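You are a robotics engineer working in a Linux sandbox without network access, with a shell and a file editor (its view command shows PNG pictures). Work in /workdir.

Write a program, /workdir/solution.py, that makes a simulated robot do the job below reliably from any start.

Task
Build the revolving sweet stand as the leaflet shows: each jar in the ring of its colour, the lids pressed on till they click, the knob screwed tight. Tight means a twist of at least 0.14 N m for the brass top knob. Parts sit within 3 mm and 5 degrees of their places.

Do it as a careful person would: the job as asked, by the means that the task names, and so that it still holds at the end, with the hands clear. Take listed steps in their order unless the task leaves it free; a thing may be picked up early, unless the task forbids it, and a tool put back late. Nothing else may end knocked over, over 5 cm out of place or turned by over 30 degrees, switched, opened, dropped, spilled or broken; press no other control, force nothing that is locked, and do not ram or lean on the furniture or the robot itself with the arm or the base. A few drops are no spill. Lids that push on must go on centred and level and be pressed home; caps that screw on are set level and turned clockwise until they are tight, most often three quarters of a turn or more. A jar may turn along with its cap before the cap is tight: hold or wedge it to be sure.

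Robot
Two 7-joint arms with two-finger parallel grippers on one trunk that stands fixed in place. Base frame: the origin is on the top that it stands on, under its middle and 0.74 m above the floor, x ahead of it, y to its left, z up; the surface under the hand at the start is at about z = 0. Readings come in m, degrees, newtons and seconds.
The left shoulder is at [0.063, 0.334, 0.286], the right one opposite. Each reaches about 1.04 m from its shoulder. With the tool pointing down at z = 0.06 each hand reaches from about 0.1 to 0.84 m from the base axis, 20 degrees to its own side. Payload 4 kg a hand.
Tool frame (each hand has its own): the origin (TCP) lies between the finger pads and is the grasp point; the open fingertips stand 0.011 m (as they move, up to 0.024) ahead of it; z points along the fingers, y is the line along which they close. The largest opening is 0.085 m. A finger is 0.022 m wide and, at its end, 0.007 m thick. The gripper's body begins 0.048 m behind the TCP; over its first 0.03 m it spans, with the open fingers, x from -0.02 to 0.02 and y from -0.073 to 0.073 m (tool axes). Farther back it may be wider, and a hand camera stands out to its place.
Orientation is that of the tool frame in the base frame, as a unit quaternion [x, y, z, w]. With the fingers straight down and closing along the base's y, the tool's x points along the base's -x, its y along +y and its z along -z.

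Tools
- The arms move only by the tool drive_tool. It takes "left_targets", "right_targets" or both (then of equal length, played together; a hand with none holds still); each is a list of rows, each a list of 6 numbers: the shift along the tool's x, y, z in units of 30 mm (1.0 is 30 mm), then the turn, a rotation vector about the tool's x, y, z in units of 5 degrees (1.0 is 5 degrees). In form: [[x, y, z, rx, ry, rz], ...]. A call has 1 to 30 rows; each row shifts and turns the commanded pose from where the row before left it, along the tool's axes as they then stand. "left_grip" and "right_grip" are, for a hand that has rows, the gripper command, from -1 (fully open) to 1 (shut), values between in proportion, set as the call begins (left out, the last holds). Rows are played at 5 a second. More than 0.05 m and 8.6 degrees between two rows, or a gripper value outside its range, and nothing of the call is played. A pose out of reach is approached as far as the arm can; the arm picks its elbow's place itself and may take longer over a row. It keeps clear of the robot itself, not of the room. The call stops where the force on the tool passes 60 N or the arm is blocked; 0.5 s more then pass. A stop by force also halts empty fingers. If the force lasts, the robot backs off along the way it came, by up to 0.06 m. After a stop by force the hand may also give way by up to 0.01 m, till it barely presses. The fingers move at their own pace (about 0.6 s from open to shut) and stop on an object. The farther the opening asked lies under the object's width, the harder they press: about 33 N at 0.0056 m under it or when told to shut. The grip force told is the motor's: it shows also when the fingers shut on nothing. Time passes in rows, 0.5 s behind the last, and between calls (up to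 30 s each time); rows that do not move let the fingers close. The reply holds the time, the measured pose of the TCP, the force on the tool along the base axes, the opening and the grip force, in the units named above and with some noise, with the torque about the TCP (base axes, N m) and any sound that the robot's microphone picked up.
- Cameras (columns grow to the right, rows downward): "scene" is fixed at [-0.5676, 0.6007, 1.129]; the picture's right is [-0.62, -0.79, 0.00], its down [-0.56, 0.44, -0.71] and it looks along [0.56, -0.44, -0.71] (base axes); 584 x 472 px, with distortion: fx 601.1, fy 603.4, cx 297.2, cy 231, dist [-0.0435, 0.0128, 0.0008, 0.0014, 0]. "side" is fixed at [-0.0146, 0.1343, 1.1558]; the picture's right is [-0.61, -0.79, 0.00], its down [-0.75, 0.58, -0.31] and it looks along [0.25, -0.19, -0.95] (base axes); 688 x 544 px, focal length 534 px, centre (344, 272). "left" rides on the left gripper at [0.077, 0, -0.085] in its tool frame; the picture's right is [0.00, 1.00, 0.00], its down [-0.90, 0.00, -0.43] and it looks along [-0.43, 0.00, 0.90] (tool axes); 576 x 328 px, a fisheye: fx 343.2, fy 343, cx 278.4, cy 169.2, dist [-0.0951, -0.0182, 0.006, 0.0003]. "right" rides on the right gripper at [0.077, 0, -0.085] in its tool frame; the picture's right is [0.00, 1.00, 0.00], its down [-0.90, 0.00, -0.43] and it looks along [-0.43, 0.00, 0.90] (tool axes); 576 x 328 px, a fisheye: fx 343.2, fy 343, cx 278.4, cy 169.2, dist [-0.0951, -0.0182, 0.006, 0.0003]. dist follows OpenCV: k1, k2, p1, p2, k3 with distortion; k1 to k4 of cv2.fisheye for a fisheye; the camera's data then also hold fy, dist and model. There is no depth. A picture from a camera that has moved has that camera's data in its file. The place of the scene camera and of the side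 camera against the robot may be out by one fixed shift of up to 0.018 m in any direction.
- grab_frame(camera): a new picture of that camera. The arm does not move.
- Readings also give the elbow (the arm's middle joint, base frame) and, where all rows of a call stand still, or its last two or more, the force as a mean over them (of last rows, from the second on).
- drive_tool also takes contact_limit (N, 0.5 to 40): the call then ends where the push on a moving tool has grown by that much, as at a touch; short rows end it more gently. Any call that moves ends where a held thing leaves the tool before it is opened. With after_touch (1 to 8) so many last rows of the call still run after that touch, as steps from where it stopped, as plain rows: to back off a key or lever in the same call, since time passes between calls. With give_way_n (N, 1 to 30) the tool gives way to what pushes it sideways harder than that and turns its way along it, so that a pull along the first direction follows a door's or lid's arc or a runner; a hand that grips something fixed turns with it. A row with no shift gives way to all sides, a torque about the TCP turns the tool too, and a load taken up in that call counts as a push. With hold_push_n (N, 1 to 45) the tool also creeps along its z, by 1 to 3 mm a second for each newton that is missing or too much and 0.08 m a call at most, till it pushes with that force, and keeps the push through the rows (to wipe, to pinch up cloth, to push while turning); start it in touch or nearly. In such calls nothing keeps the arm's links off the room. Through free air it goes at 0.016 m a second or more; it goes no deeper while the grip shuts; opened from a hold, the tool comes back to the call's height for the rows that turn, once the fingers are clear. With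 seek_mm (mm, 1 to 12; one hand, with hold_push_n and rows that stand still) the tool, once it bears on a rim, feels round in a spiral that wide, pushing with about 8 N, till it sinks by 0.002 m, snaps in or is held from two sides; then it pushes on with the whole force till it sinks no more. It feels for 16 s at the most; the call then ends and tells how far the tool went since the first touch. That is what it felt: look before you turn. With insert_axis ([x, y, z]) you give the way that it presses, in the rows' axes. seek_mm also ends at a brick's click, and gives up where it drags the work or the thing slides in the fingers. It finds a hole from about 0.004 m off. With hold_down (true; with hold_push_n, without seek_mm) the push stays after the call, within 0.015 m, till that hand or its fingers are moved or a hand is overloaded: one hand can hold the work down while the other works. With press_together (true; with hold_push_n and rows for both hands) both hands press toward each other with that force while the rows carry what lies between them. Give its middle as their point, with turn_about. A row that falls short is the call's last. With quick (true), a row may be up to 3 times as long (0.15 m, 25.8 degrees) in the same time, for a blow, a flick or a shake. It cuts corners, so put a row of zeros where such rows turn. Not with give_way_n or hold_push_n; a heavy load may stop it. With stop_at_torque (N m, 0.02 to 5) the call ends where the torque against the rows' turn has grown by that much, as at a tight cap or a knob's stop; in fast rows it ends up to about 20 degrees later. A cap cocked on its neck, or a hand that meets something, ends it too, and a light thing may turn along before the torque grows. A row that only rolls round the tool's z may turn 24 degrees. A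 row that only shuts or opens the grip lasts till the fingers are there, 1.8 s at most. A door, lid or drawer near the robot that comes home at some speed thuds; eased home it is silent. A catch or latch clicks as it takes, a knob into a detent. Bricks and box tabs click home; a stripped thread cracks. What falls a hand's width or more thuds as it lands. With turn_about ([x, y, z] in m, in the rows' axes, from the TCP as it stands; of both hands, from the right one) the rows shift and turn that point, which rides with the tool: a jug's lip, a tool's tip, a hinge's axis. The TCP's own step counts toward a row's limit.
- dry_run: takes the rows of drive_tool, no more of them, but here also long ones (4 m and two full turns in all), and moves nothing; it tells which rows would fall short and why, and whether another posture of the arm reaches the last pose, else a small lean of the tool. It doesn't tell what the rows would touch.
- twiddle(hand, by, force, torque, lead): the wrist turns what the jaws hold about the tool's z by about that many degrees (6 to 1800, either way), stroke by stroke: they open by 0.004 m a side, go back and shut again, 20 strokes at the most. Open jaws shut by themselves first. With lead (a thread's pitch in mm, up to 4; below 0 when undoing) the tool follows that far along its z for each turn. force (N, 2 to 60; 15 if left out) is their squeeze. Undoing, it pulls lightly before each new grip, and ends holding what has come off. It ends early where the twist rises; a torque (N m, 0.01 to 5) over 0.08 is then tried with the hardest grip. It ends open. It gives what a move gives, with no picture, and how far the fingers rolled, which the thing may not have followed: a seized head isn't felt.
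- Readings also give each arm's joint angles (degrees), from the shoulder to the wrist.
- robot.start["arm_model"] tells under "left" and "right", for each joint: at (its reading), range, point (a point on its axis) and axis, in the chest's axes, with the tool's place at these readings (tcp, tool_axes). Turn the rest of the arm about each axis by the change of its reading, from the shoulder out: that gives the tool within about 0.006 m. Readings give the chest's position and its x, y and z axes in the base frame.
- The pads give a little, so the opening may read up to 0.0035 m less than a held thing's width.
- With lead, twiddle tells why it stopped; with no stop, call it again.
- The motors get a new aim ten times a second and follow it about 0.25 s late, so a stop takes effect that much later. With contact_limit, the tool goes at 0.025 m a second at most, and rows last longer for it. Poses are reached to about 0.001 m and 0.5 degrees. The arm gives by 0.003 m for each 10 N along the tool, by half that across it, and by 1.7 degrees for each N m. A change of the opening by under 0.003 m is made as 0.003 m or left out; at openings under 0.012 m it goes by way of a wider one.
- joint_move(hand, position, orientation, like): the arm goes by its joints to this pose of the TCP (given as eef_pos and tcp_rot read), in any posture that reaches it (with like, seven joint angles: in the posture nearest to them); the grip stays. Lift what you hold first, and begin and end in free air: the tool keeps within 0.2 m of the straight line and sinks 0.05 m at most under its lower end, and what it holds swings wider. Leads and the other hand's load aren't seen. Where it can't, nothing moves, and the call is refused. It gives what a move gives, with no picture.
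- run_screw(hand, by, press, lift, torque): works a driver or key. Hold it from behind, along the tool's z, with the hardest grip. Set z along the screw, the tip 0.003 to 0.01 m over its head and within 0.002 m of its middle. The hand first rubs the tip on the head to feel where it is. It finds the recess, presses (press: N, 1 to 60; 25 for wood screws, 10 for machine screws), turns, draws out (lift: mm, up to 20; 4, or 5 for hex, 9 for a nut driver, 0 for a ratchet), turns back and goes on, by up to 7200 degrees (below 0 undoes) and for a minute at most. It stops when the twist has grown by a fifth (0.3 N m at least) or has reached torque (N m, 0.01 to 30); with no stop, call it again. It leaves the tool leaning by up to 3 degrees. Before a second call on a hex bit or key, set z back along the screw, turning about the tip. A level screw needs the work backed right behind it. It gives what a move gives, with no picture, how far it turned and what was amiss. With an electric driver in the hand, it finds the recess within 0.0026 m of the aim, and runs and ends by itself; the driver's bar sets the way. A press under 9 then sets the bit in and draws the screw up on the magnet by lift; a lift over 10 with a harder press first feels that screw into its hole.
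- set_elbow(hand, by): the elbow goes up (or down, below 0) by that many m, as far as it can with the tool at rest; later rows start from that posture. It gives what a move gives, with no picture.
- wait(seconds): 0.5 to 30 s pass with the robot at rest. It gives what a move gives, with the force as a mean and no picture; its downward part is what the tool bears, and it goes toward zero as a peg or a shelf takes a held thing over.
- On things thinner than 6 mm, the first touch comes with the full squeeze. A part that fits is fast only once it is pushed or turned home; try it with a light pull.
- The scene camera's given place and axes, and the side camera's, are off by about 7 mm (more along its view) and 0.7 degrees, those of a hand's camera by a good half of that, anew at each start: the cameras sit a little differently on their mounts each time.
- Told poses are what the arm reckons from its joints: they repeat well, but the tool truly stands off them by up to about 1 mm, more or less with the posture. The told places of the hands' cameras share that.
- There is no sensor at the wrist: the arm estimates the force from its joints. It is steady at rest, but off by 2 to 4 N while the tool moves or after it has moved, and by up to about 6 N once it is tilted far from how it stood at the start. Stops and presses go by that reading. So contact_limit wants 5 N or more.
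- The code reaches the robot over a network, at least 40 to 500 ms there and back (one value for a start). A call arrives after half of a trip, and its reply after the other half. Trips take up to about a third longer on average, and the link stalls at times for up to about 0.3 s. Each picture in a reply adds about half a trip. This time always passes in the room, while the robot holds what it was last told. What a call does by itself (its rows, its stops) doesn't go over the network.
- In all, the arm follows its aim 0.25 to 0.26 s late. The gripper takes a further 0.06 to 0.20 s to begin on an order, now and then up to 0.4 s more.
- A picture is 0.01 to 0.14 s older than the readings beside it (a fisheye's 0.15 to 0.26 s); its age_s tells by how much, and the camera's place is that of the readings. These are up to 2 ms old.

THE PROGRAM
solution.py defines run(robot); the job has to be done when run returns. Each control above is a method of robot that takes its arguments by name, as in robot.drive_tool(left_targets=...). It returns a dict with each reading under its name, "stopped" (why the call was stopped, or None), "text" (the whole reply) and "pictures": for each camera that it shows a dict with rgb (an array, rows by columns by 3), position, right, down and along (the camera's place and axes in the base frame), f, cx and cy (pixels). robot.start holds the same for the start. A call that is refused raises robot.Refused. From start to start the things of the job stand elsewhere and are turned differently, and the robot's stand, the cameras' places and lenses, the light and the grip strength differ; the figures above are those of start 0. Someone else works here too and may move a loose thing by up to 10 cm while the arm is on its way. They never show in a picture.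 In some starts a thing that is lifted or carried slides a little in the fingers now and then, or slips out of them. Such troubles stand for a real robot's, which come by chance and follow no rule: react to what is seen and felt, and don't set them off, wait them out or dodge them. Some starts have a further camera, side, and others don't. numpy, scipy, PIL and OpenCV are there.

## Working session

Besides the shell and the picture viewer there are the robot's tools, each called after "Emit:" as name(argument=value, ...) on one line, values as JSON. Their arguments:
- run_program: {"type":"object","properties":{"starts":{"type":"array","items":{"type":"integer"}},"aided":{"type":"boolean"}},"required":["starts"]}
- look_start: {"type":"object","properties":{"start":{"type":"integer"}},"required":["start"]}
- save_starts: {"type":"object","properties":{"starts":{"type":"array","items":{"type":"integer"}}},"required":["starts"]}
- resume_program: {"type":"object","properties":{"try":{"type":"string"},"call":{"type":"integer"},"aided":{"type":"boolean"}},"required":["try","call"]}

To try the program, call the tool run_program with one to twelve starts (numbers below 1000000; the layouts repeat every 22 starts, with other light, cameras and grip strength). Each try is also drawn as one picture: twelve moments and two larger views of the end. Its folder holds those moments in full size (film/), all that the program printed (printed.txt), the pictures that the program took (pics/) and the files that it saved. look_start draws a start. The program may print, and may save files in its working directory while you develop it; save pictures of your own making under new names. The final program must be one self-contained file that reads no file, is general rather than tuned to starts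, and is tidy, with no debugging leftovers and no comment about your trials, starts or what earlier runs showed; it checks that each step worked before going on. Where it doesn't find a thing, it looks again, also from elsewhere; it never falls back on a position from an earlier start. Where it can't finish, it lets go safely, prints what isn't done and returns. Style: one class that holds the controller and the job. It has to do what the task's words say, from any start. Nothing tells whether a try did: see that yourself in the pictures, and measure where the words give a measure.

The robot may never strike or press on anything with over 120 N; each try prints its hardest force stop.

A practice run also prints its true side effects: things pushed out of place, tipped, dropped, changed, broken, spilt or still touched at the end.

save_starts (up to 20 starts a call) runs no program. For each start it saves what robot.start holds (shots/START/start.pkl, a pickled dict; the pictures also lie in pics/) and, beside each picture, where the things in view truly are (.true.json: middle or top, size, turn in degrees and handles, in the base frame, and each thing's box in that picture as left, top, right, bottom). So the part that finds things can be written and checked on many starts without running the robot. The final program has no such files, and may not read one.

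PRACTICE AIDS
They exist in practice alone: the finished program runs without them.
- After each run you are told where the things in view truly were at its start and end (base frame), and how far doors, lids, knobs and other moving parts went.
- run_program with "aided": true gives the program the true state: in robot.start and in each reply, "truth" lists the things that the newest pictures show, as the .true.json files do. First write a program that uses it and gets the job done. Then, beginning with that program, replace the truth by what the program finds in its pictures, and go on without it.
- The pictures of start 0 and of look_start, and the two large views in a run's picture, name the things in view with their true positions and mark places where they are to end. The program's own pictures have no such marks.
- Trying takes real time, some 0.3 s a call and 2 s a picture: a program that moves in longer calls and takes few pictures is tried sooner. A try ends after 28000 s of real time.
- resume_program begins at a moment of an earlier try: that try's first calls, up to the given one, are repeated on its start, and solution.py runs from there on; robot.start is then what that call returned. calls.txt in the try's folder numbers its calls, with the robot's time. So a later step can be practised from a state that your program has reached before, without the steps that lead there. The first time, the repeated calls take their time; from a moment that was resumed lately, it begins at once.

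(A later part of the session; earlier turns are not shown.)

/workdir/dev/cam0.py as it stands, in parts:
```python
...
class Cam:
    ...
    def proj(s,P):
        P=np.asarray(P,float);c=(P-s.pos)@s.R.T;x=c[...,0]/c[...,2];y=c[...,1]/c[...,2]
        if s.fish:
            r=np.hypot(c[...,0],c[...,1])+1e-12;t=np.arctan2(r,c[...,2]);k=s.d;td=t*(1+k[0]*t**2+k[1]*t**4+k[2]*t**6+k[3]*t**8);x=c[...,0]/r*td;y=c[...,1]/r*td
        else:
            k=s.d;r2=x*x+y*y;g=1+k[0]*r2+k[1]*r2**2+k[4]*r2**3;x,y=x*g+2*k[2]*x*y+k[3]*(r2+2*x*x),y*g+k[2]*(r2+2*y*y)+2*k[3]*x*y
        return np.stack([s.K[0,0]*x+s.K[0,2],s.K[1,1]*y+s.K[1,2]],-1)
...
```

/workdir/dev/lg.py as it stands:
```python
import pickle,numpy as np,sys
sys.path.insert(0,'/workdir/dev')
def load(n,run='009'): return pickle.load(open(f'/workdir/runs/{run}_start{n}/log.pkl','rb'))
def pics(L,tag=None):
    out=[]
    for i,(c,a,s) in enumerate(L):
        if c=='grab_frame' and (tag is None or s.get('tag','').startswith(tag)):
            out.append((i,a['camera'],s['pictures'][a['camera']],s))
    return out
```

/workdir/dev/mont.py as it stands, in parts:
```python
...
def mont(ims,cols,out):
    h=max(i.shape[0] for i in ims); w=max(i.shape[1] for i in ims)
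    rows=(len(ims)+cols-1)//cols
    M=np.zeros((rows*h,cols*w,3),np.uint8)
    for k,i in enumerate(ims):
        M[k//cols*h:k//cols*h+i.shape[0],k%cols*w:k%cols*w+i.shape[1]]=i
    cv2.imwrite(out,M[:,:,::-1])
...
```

View /workdir/v/a.png

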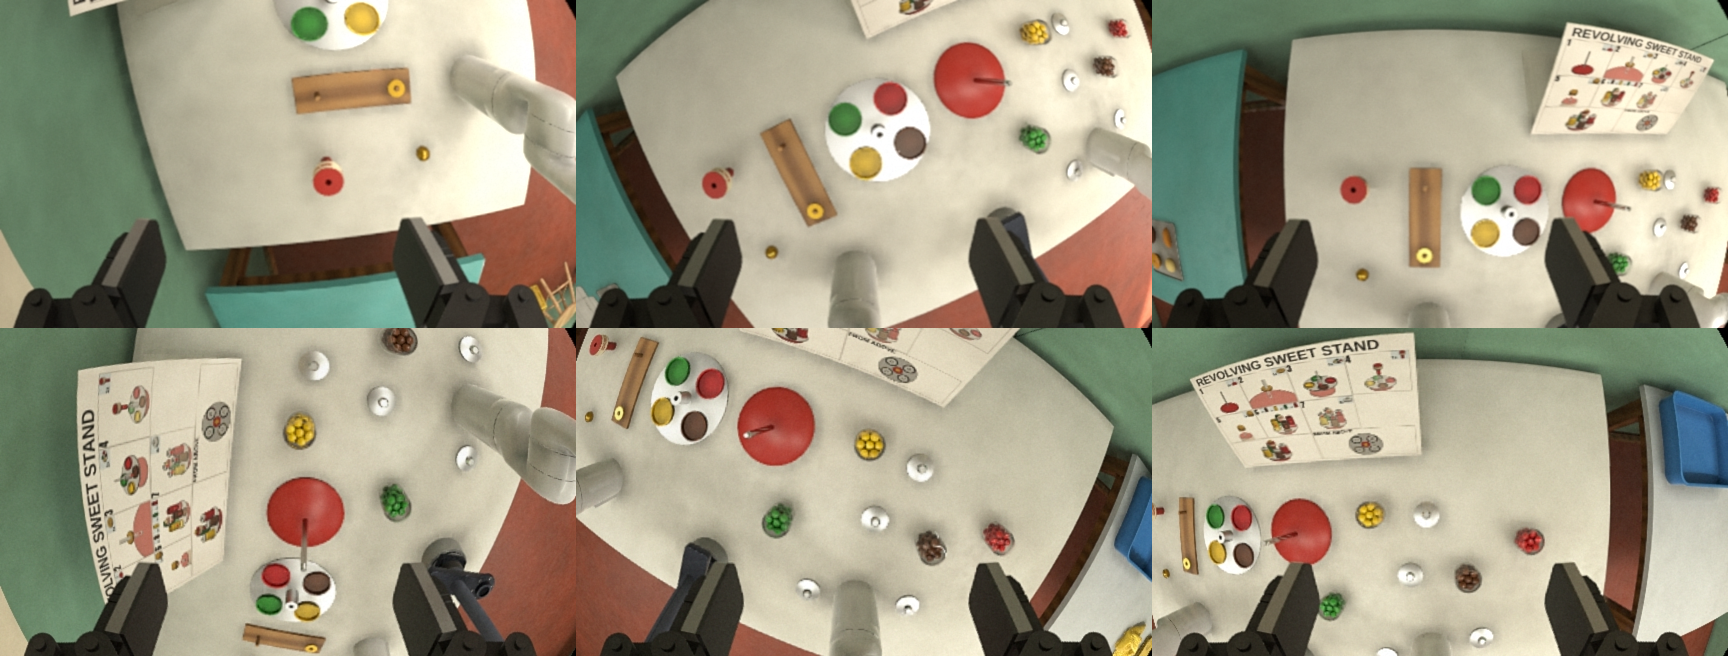

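```bash
cd /workdir && python3 - <<'E'
import sys;sys.path.insert(0,'dev')
from lg import *;from mont import mont
import cv2
ims=[]
for n in (1,2,4,5,6,7,8,11,12,14,21):
    P=pics(load(n),'survey')
    for k in (1,4):
        im=P[k][2]['rgb'].copy();cv2.putText(im,f'{n} {P[k][1]}',(3,14),0,.5,(0,0,255),1);ims.append(im)
mont(ims[:12],3,'v/a.png');mont(ims[12:],3,'v/b.png')
E
```

```text
(no output)
```

View /workdir/v/a.png

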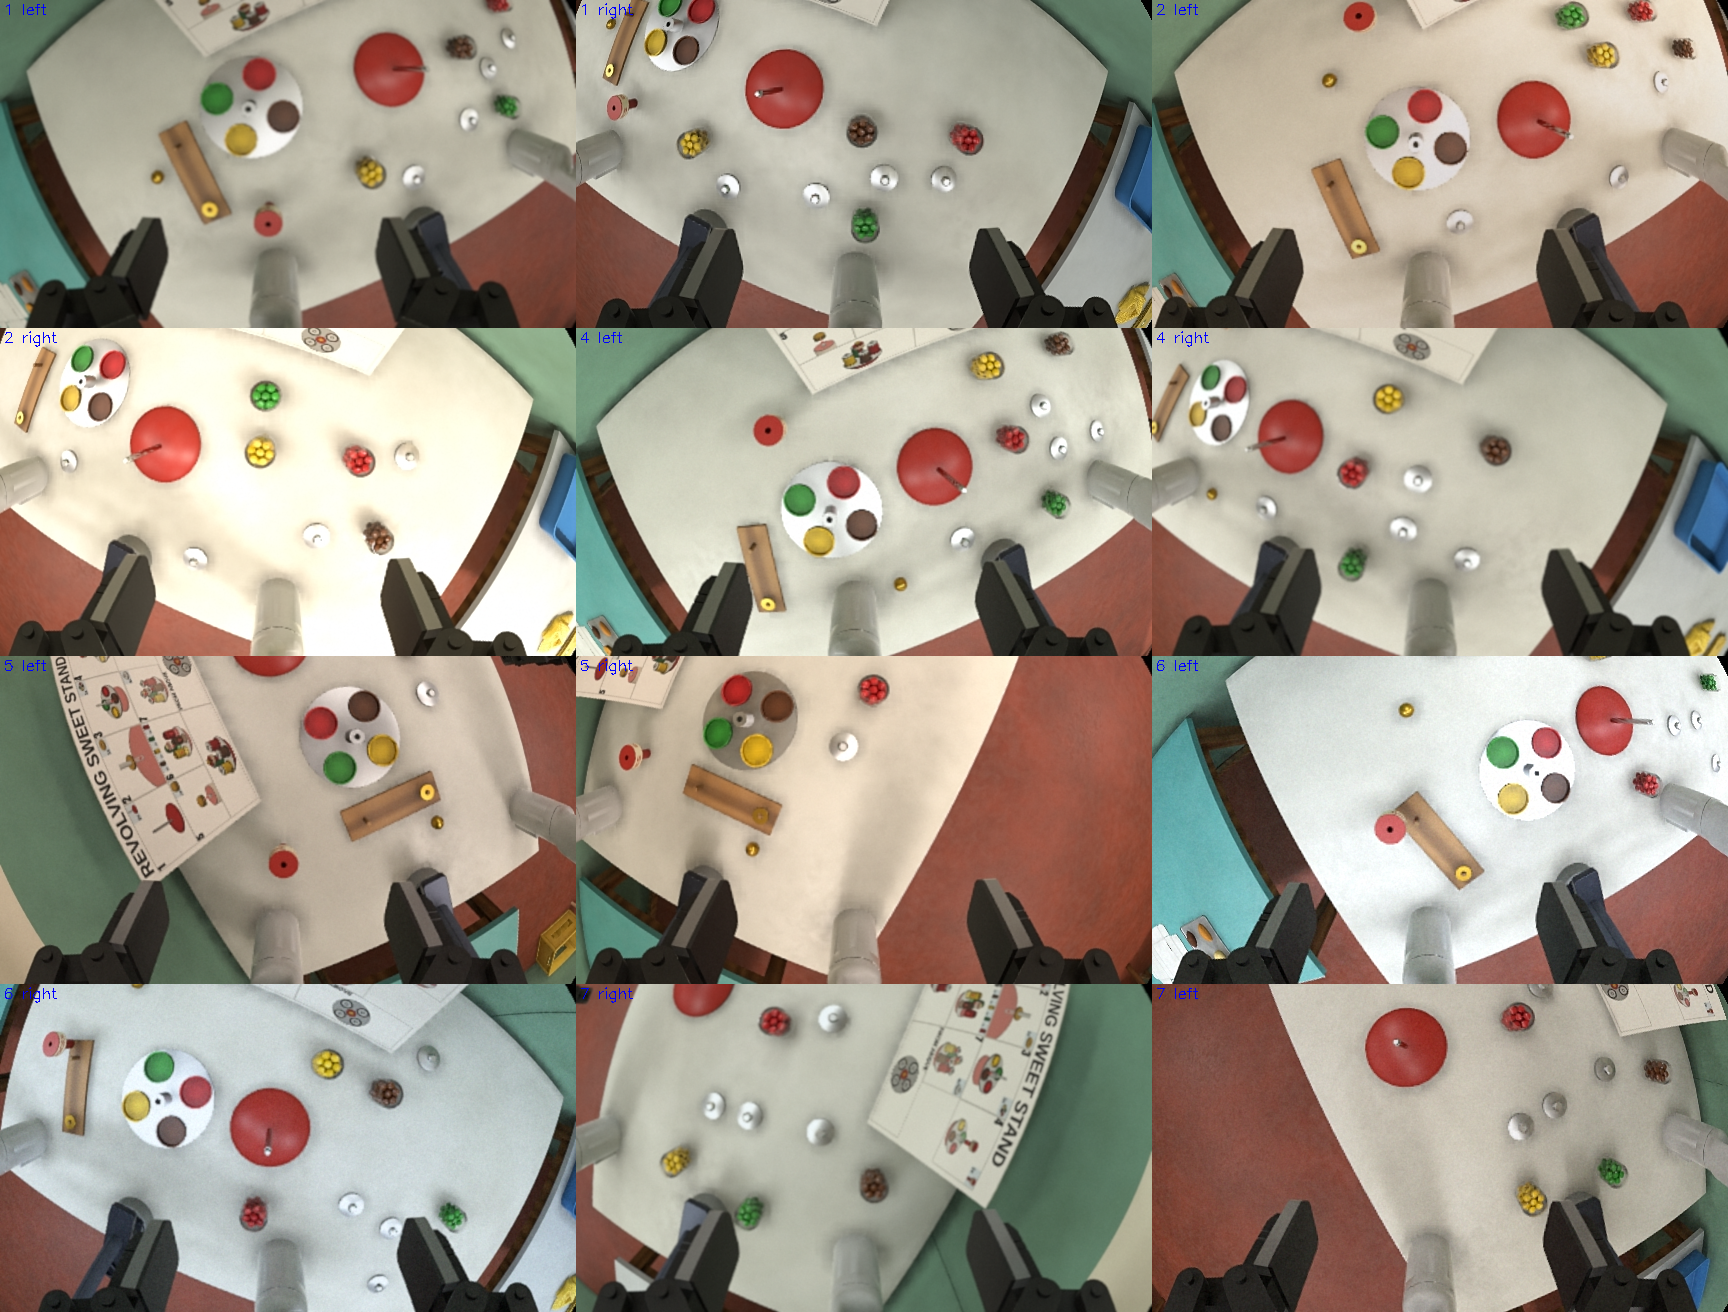

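View /workdir/v/b.png

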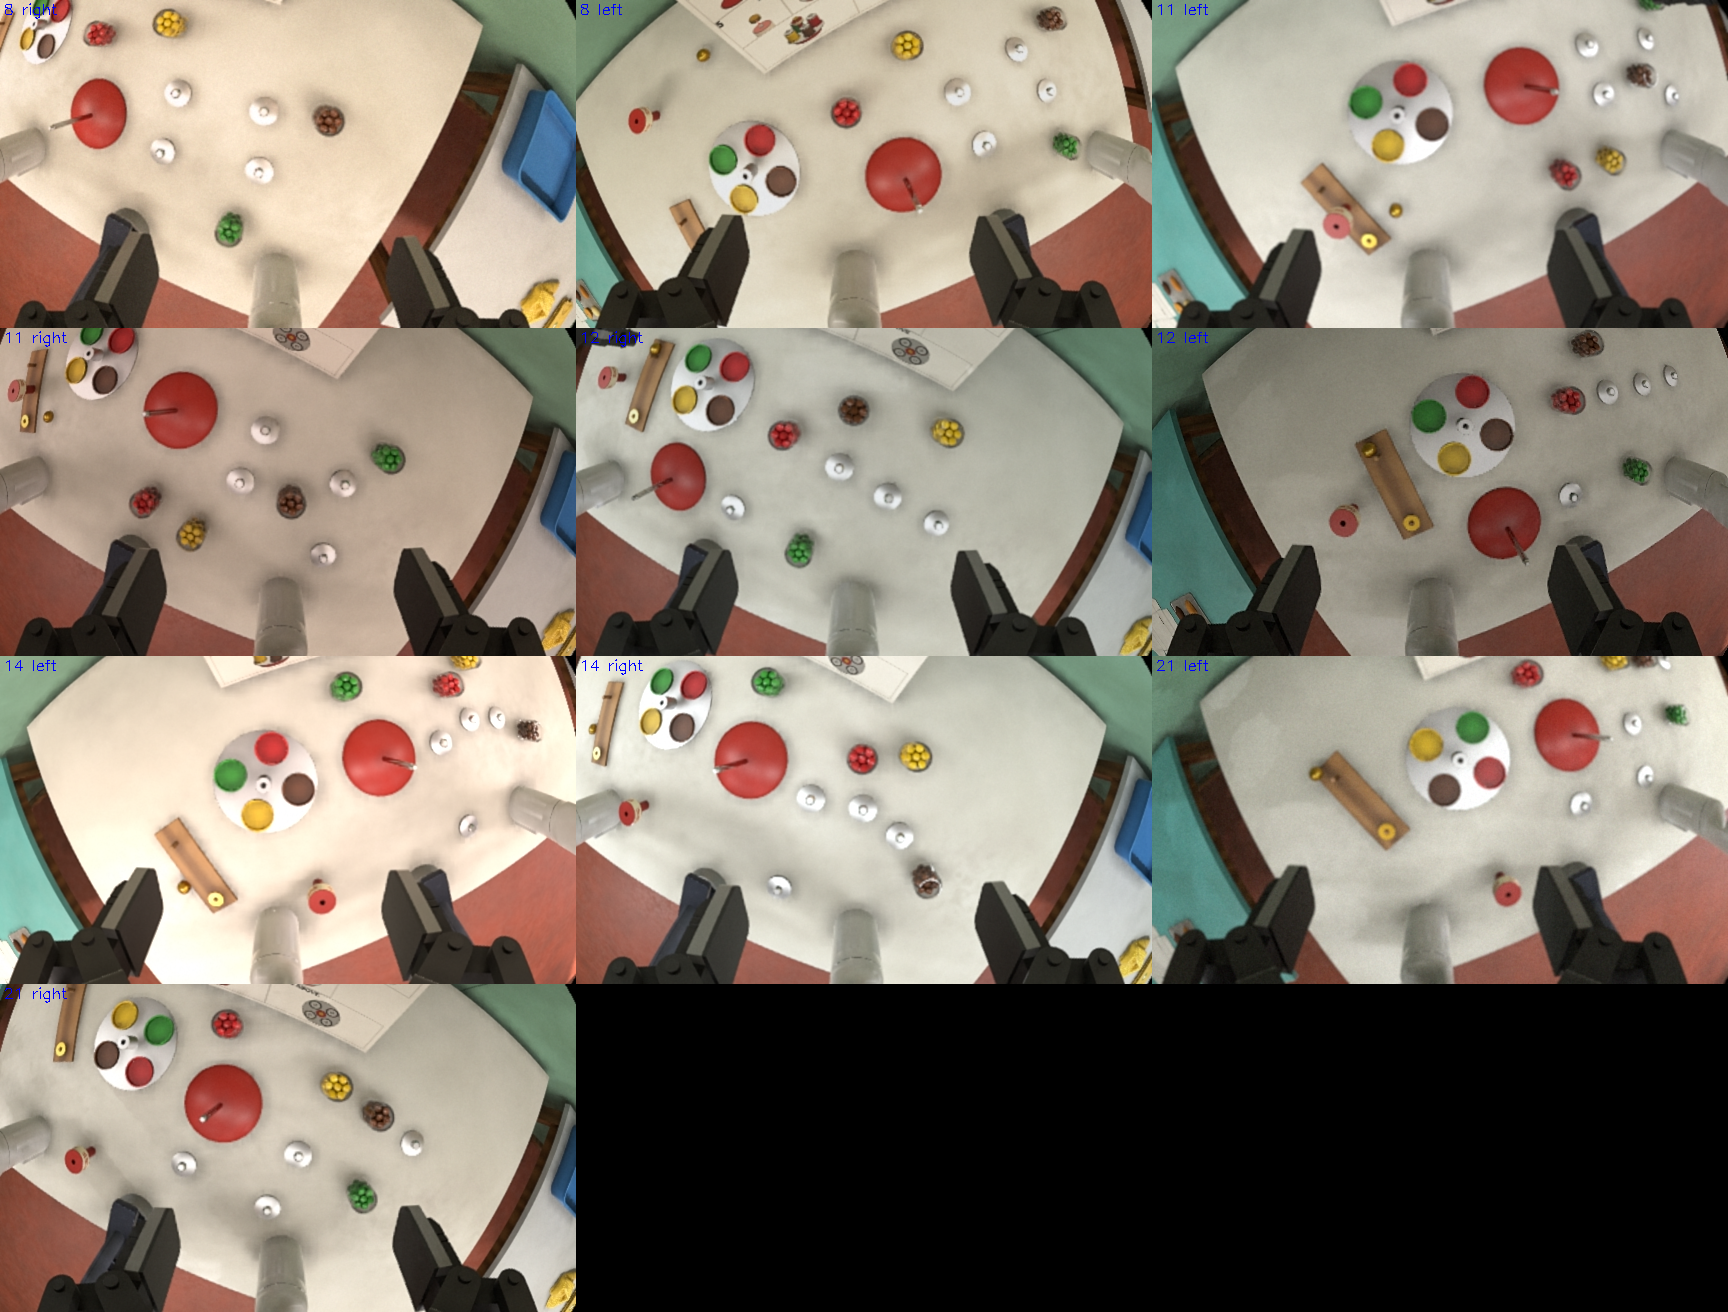

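```bash
cd /workdir && python3 - <<'E'
import sys;sys.path.insert(0,'dev')
from lg import *;from mont import mont
import cv2
ims=[]
P=pics(load(1))[8:]
for i,c,p,s in P:
    im=cv2.resize(p['rgb'],None,fx=.75,fy=.75,interpolation=cv2.INTER_AREA);cv2.putText(im,f'{i} {c} {s["tag"]}',(3,14),0,.5,(0,0,255),1);ims.append(im)
mont(ims[:24],4,'v/a.png');mont(ims[32:44]+ims[-2:],4,'v/b.png');print(len(ims))
E
```

```text
50
```

View /workdir/v/a.png

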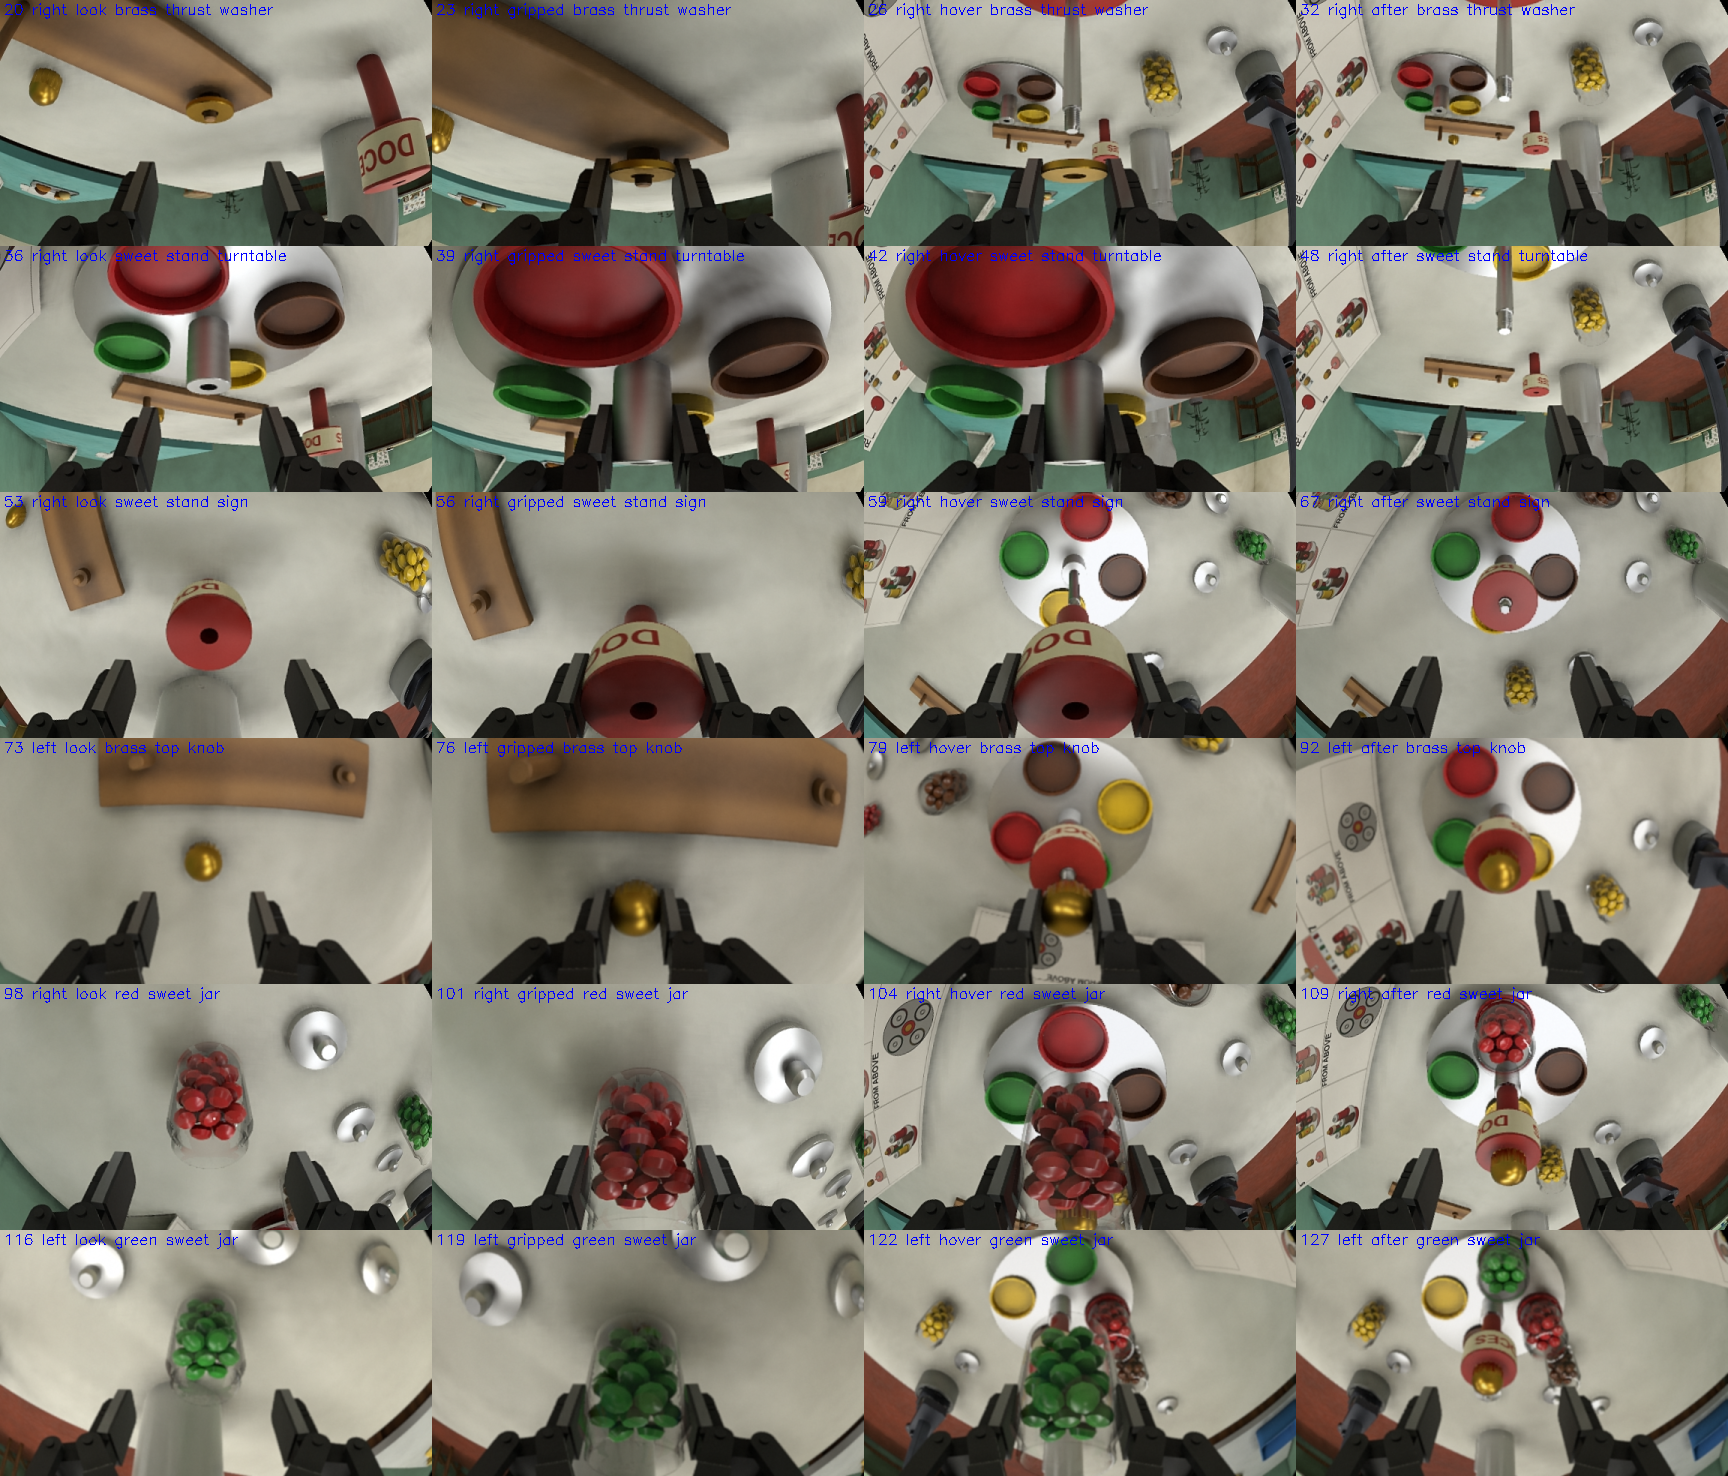

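View /workdir/v/b.png

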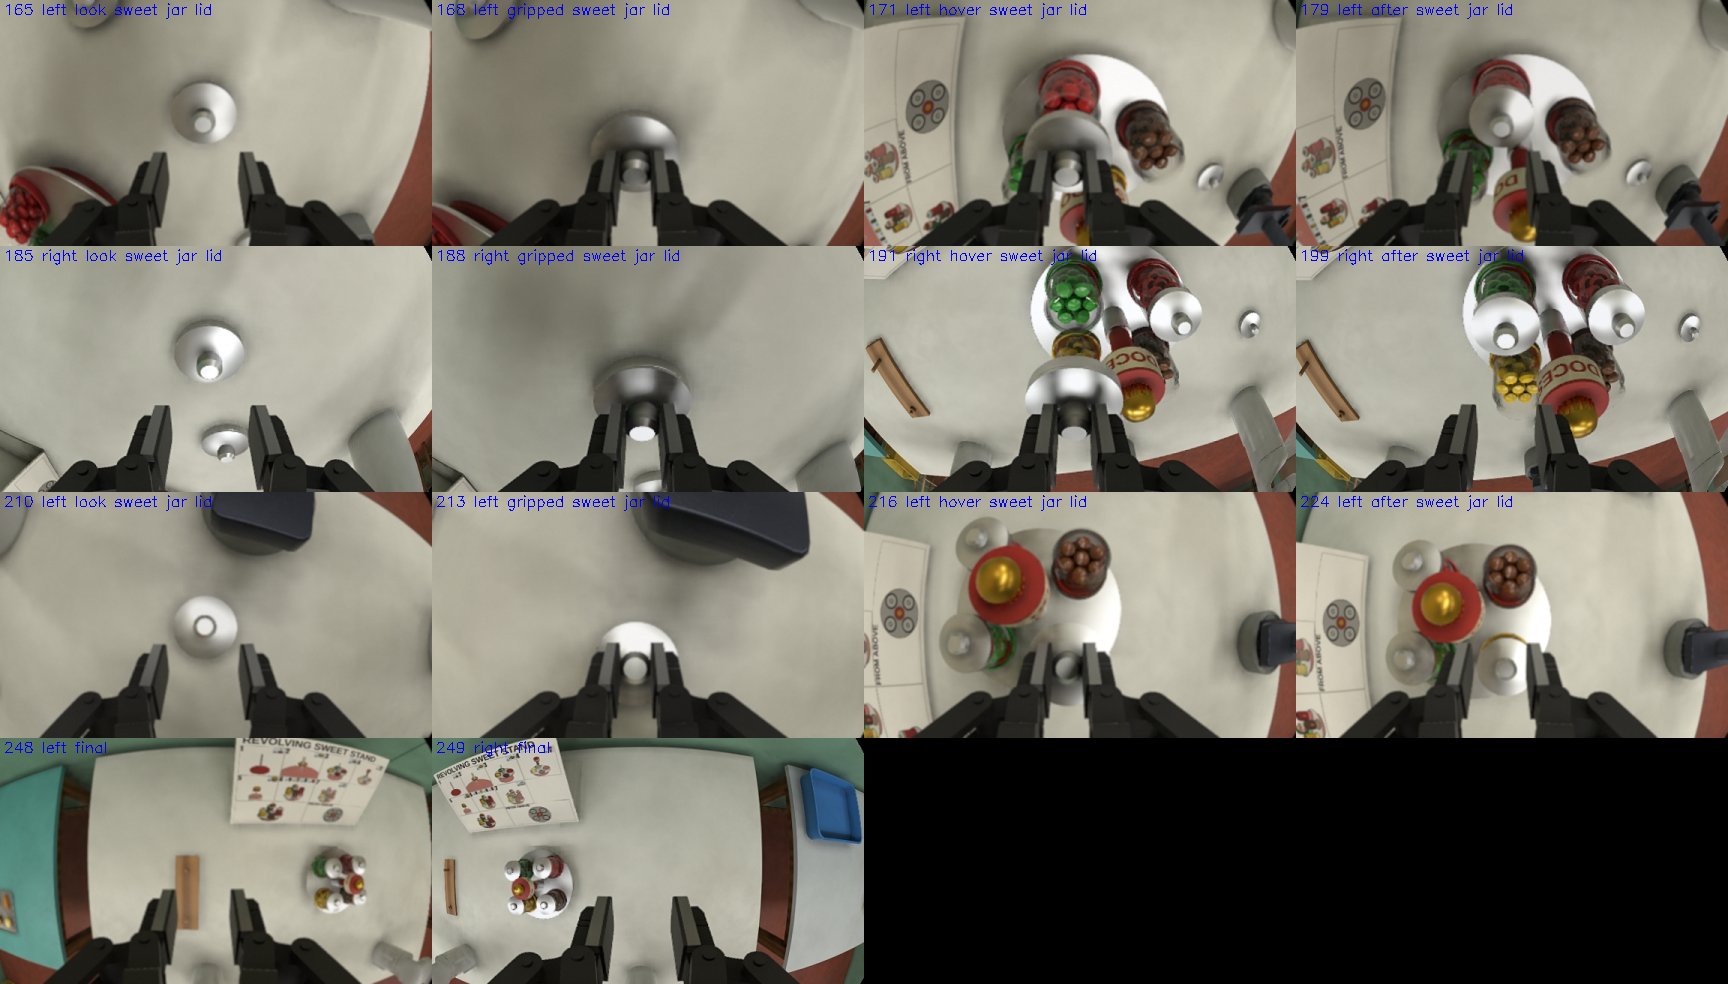

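```bash
cd /workdir && python3 - <<'E'
import sys;sys.path.insert(0,'dev')
from lg import *;from mont import mont
from cam0 import *
import cv2
from scipy.spatial.transform import Rotation as R
np.set_printoptions(precision=4,suppress=True,linewidth=200)
ims=[]
for n,k in ((0,4),(6,2)):
    i,c,p,s=pics(load(n))[k]
    im=(255*(p['rgb']/255.)**.55).astype(np.uint8)[195:,]
    ims.append(cv2.resize(im,None,fx=3,fy=3,interpolation=cv2.INTER_CUBIC))
mont(ims,1,'v/a.png')
for n in (0,1,2,5,6):
    L=load(n)
    for h in ('left','right'):
        o=[]
        for i,c,p,s in pics(L):
            if c!=h: continue
            Q=R.from_quat(s[h+'_tcp_rot']).as_matrix();cam=Cam(p)
            o.append(np.r_[Q.T@(cam.pos-s[h+'_eef_pos'])*1000,R.from_matrix(Q.T@cam.R.T).as_euler('xyz',degrees=True)])
        o=np.array(o);print(n,h,o.mean(0),o.std(0),p['f'],p['cx'],p['cy'])
print([k for k in s if k not in('pictures','truth')], s['left_eef_pos'],s['left_tcp_rot'])
E
```

```text
0 left [ 76.5637   0.1838 -85.0142 -25.5128  -0.0305  89.9981] [0.5236 0.5384 0.3116 0.0803 0.089  0.0952] 343.2 278.4 169.2
0 right [ 76.9709   0.2449 -84.1809 -25.5019  -0.0253  89.9974] [0.4443 0.507  0.3439 0.0919 0.0866 0.0973] 343.2 278.4 169.2
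1 left [ 76.1278   0.0836 -84.1041 -25.5001   0.0073  90.0257] [0.5463 0.6902 0.4427 0.0658 0.074  0.0655] 343.2 278.4 169.2
1 right [ 76.6215   0.1125 -83.9139 -25.4821  -0.0083  89.9821] [0.6083 0.479  0.3561 0.0683 0.0762 0.0596] 343.2 278.4 169.2
2 left [ 77.2305   0.0461 -85.0873 -25.48     0.0223  90.0785] [0.4739 0.7139 0.3918 0.0741 0.0598 0.0457] 343.2 278.4 169.2
2 right [ 77.0038  -0.2999 -83.9762 -25.473    0.0047  90.073 ] [0.5085 0.4607 0.3078 0.0777 0.0692 0.1083] 343.2 278.4 169.2
5 left [ 76.6469  -0.175  -85.0369 -25.4488  -0.0108  90.044 ] [0.3005 0.6031 0.2563 0.0647 0.0749 0.0488] 343.2 278.4 169.2
5 right [ 76.9977   0.1063 -84.4589 -25.4943  -0.0249  89.9881] [0.5389 0.4334 0.3104 0.0728 0.0823 0.033 ] 343.2 278.4 169.2
6 left [ 77.1165  -0.0055 -85.2054 -25.4536  -0.0189  90.0107] [0.5758 0.8308 0.3048 0.114  0.0743 0.0716] 343.2 278.4 169.2
6 right [ 77.0801  -0.6571 -84.0811 -25.4649  -0.076   89.9519] [0.5555 0.4392 0.2571 0.1034 0.0709 0.0575] 343.2 278.4 169.2
['stopped', 'text', 'clock', 'left_eef_pos', 'left_tcp_rot', 'left_force', 'left_wrist_torque', 'left_opening', 'left_finger_force', 'left_joint angles', 'left_elbow', 'right_eef_pos', 'right_tcp_rot', 'right_force', 'right_wrist_torque', 'right_opening', 'right_finger_force', 'right_joint angles', 'right_elbow', 'chest position', 'chest axes', 'arm_model', 'taken', "right joints allow a turn about the tool's z of", 'left_mean force', 'right_mean force', 'stopped in row 8 (right hand)', 'the right tool went since the first touch', 'stopped in row 4 (right hand)', 'stopped in row 9 (right hand)', 'stopped in row 3 (right hand)', 'stopped in row 5 (right hand)', "left joints allow a turn about the tool's z of", 'stopped in row 6 (left hand)', 'fingers rolled', 'strokes', 'stopped in row 5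 (left hand)', 'stopped in row 6 (right hand)', 'real', 'sim', 't0', 'tag'] [0.3757, 0.3285, 0.6001] [0.976, -0.001, 0.216, 0.001]
```

View /workdir/v/a.png

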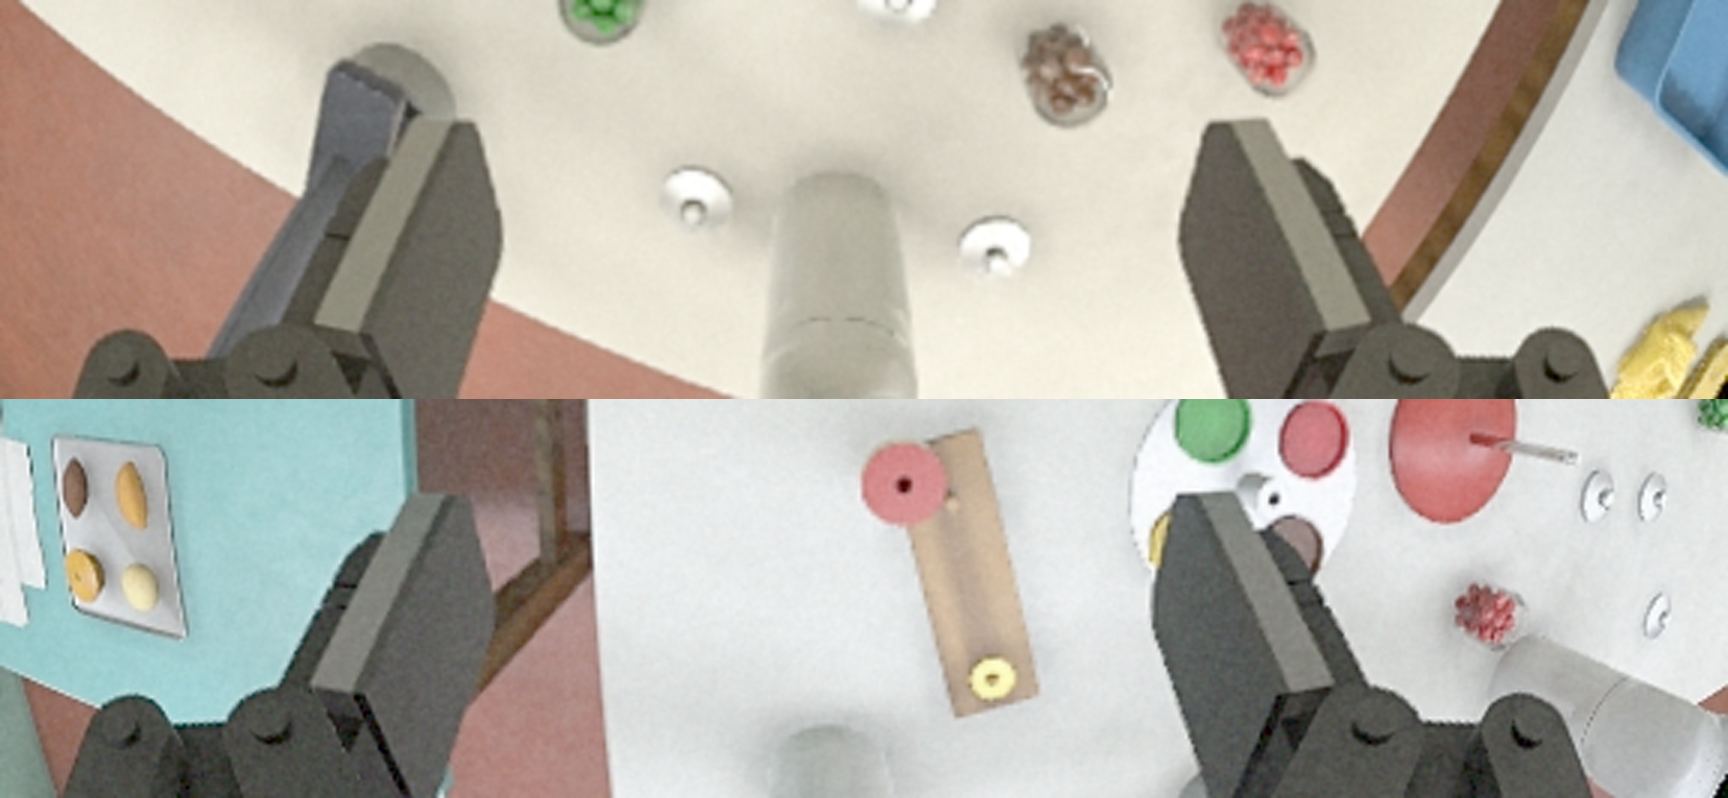

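```bash
cd /workdir
python3 - <<'E'
import sys;sys.path.insert(0,'dev')
from lg import *;from mont import mont
from cam0 import *
import cv2
ims=[]
for kind in ('knob','washer','lid','jar'):
  for n in (0,2,4,8,11,14):
    L=load(n)
    c=[x for x in pics(L,'look') if kind==x[3]['tag'].split()[-1]]
    i,h,p,s=c[-1]
    T=[t for t in s['truth'] if t['name']==s['tag'][5:]];t=min(T,key=lambda t:np.linalg.norm(np.subtract(t['centre'],s[h+'_eef_pos'])))
    cam=Cam(p);u,v=cam.proj(t['centre']);w=45 if kind in('knob','washer') else 60 if kind=='lid' else 95
    M=np.array([[-140/w,0,140+u*140/w],[0,-140/w,140+v*140/w]]);im=cv2.warpAffine(p['rgb'],M,(280,280),flags=cv2.INTER_CUBIC)
    cv2.putText(im,f'{n} {np.degrees(np.arccos((cam.pos-t["centre"])[2]/np.linalg.norm(cam.pos-t["centre"]))):.0f}',(3,14),0,.5,(0,0,255),1);ims.append(im)
mont(ims,6,'v/a.png')
E
```

```text
(no output)
```

View /workdir/v/a.png

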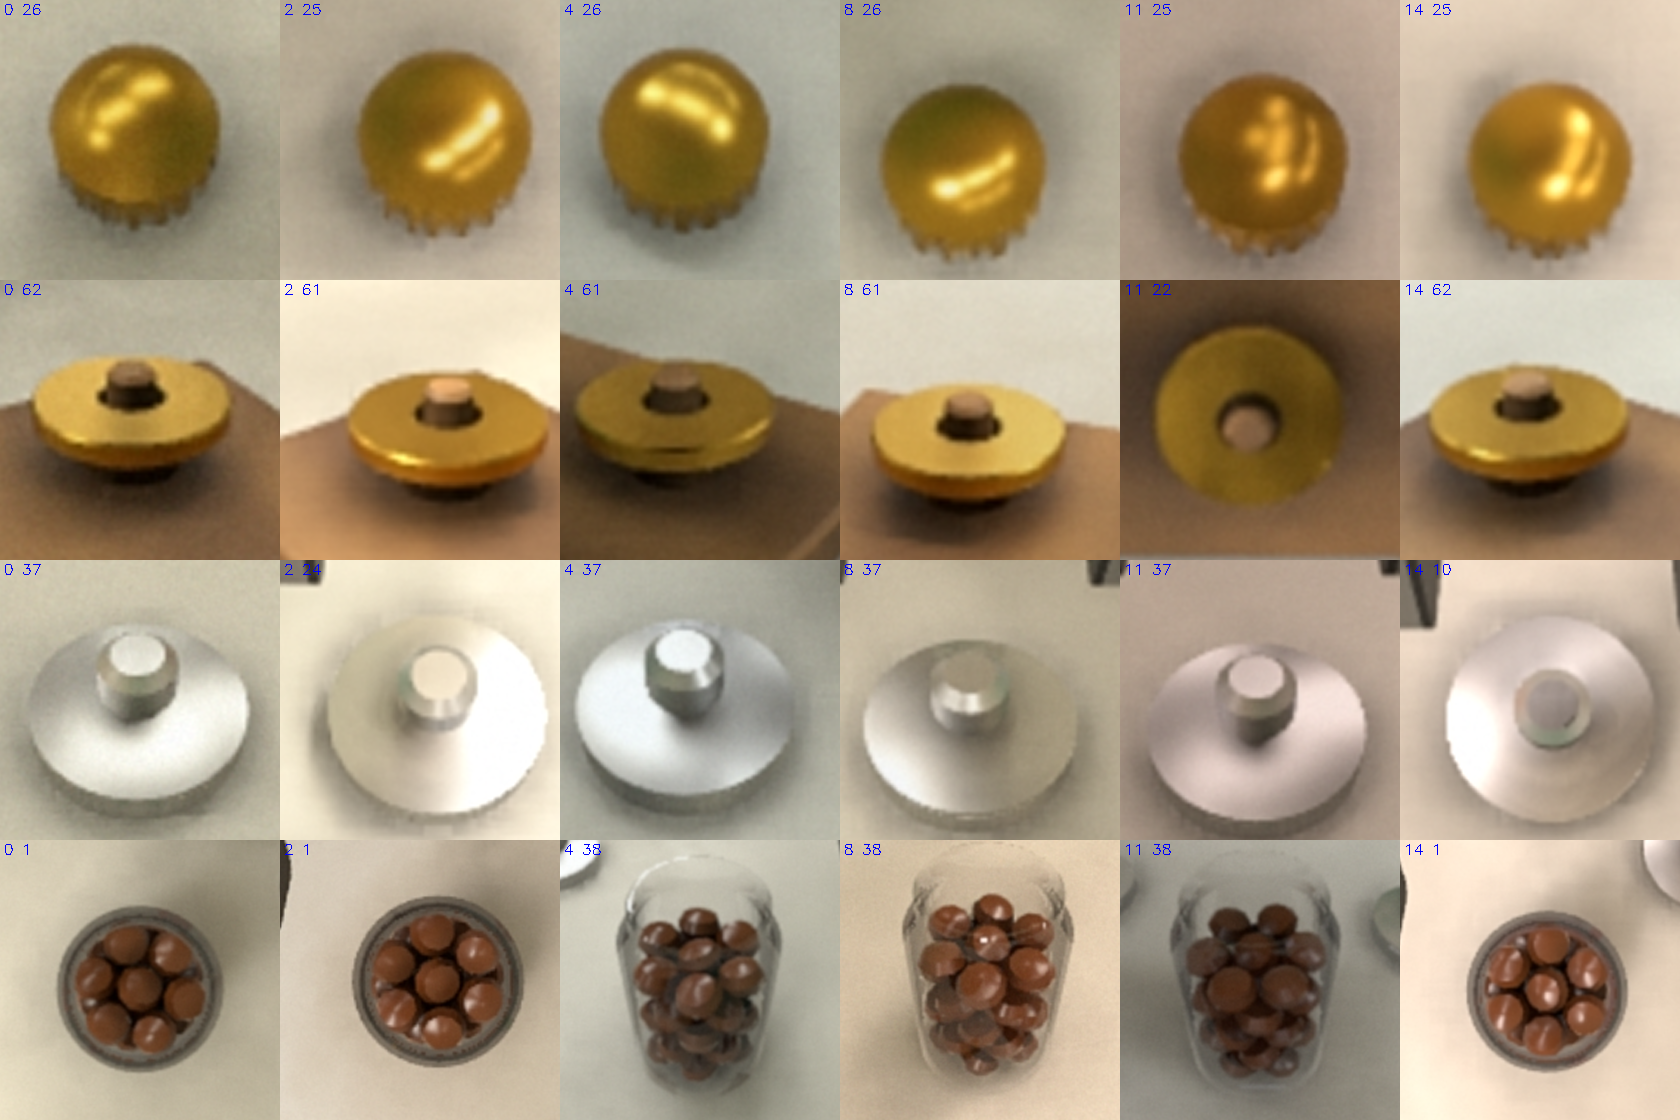

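```bash
cd /workdir && cat > dev/col.py <<'E'
import sys;sys.path.insert(0,'/workdir/dev')
from lg import *;from cam0 import *
import cv2,collections
np.set_printoptions(precision=2,suppress=True,linewidth=200)
RUNS=(0,1,2,4,5,6,7,8,11,12,14,21)
def white(rgb):
    p=rgb.reshape(-1,3).astype(float);m=p.max(1);ok=(m>np.percentile(m,45))&(m<248)&(p.min(1)>.68*m)
    w=np.median(p[ok]/p[ok].mean(1,keepdims=True),0);return w,np.median(m[ok])
D=collections.defaultdict(list)
for n in RUNS:
    L=load(n)
    for i,h,p,s in pics(L,'survey')[:6]:
        cam=Cam(p);w,lv=white(p['rgb']);hsv=cv2.cvtColor((p['rgb']/w/lv).astype(np.float32),cv2.COLOR_RGB2HSV);hsv[...,0]=(hsv[...,0]+90)%360-90
        if i in(5,11):print(n,h,w,lv)
        def add(name,c,r):
            a=np.random.rand(40)*6.28;q=np.sqrt(np.random.rand(40))*r;uv=cam.proj(c+np.c_[q*np.cos(a),q*np.sin(a),0*a]).round().astype(int)
            if (uv>3).all() and (uv<[572,215]).all(): D[name].append(np.median(hsv[uv[:,1],uv[:,0]],0))
        for t in s['truth']:
            k=t['name'].split()[-1];c=np.array(t['centre']);y=np.radians(t['yaw'])
            if k=='foot': add(k,c*[1,1,0]+[0,0,.015],.05)
            if k=='sign': add(k,c+[0,0,.042],.018)
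            if k=='knob': add(k,c,.007)
            if k=='washer': add(k,c,.012);add('board',c+.075*np.array([-np.sin(y),np.cos(y),0])-[0,0,.01],.02)
            if k=='jar': add(t['name'],c,.015)
            if k=='lid': add(k,c,.018)
            if k=='turntable':
                for j,cl in enumerate(('red','green','yellow','brown')):
                    a=y+np.pi/4+j*np.pi/2;add('ring '+cl,c*[1,1,0]+[.064*np.cos(a),.064*np.sin(a),.008],.02)
        if n not in(5,7): add('floor',np.array([-.6,0,-.74]),.2)
for k in sorted(D):
    a=np.array(D[k]);print(f'{k:18}',len(a),*[np.percentile(a[:,j],[0,5,50,95,100]) for j in range(3)])
E
python3 dev/col.py
```

```text
0 left [1.07 1.03 0.9 ] 212.0
0 right [1.07 1.03 0.9 ] 203.0
1 right [1.03 1.02 0.95] 183.0
2 left [1.08 1.01 0.91] 209.0
4 right [1.04 1.02 0.93] 187.0
8 left [1.08 1.02 0.9 ] 210.0
11 right [1.12 1.   0.88] 183.0
12 left [1.05 1.03 0.92] 116.0
21 right [1.06 1.01 0.92] 195.0
board              31 [14.58 21.33 26.36 27.54 27.87] [0.32 0.34 0.41 0.47 0.63] [0.45 0.61 0.72 0.83 0.86]
brown sweet jar    38 [14.19 17.47 19.57 20.83 21.75] [0.29 0.31 0.46 0.57 0.61] [0.33 0.35 0.4  0.47 0.51]
floor              6 [146.41 146.42 178.59 211.96 213.64] [0.01 0.01 0.03 0.08 0.1 ] [0.97 0.97 1.03 1.07 1.07]
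foot               32 [0.04 0.15 1.06 2.34 2.77] [0.56 0.56 0.6  0.65 0.69] [0.74 0.75 0.79 0.86 0.87]
green sweet jar    26 [nan nan nan nan nan] [nan nan nan nan nan] [nan nan nan nan nan]
knob               37 [nan nan nan nan nan] [nan nan nan nan nan] [nan nan nan nan nan]
lid                126 [nan nan nan nan nan] [nan nan nan nan nan] [nan nan nan nan nan]
red sweet jar      43 [nan nan nan nan nan] [nan nan nan nan nan] [nan nan nan nan nan]
ring brown         37 [ 1.44  6.88 12.54 20.71 22.42] [0.16 0.19 0.3  0.55 0.61] [0.38 0.42 0.5  0.57 0.58]
ring green         49 [nan nan nan nan nan] [nan nan nan nan nan] [nan nan nan nan nan]
ring red           45 [nan nan nan nan nan] [nan nan nan nan nan] [nan nan nan nan nan]
ring yellow        38 [44.25 45.1  46.12 47.48 48.57] [0.49 0.53 0.66 0.75 0.85] [0.83 0.86 0.94 1.01 1.13]
sign               31 [nan nan nan nan nan] [nan nan nan nan nan] [nan nan nan nan nan]
washer             22 [39.01 39.54 50.   58.64 60.79] [0.16 0.18 0.5  0.68 0.72] [0.63 0.79 1.1  1.26 1.28]
yellow sweet jar   43 [nan nan nan nan nan] [nan nan nan nan nan] [nan nan nan nan nan]
numpy/_core/fromnumeric.py:3860: RuntimeWarning: Mean of empty slice.
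  return _methods._mean(a, axis=axis, dtype=dtype,
numpy/_core/_methods.py:136: RuntimeWarning: invalid value encountered in divide
  ret = um.true_divide(
numpy/_core/_methods.py:144: RuntimeWarning: invalid value encountered in scalar divide
  ret = ret.dtype.type(ret / rcount)
```

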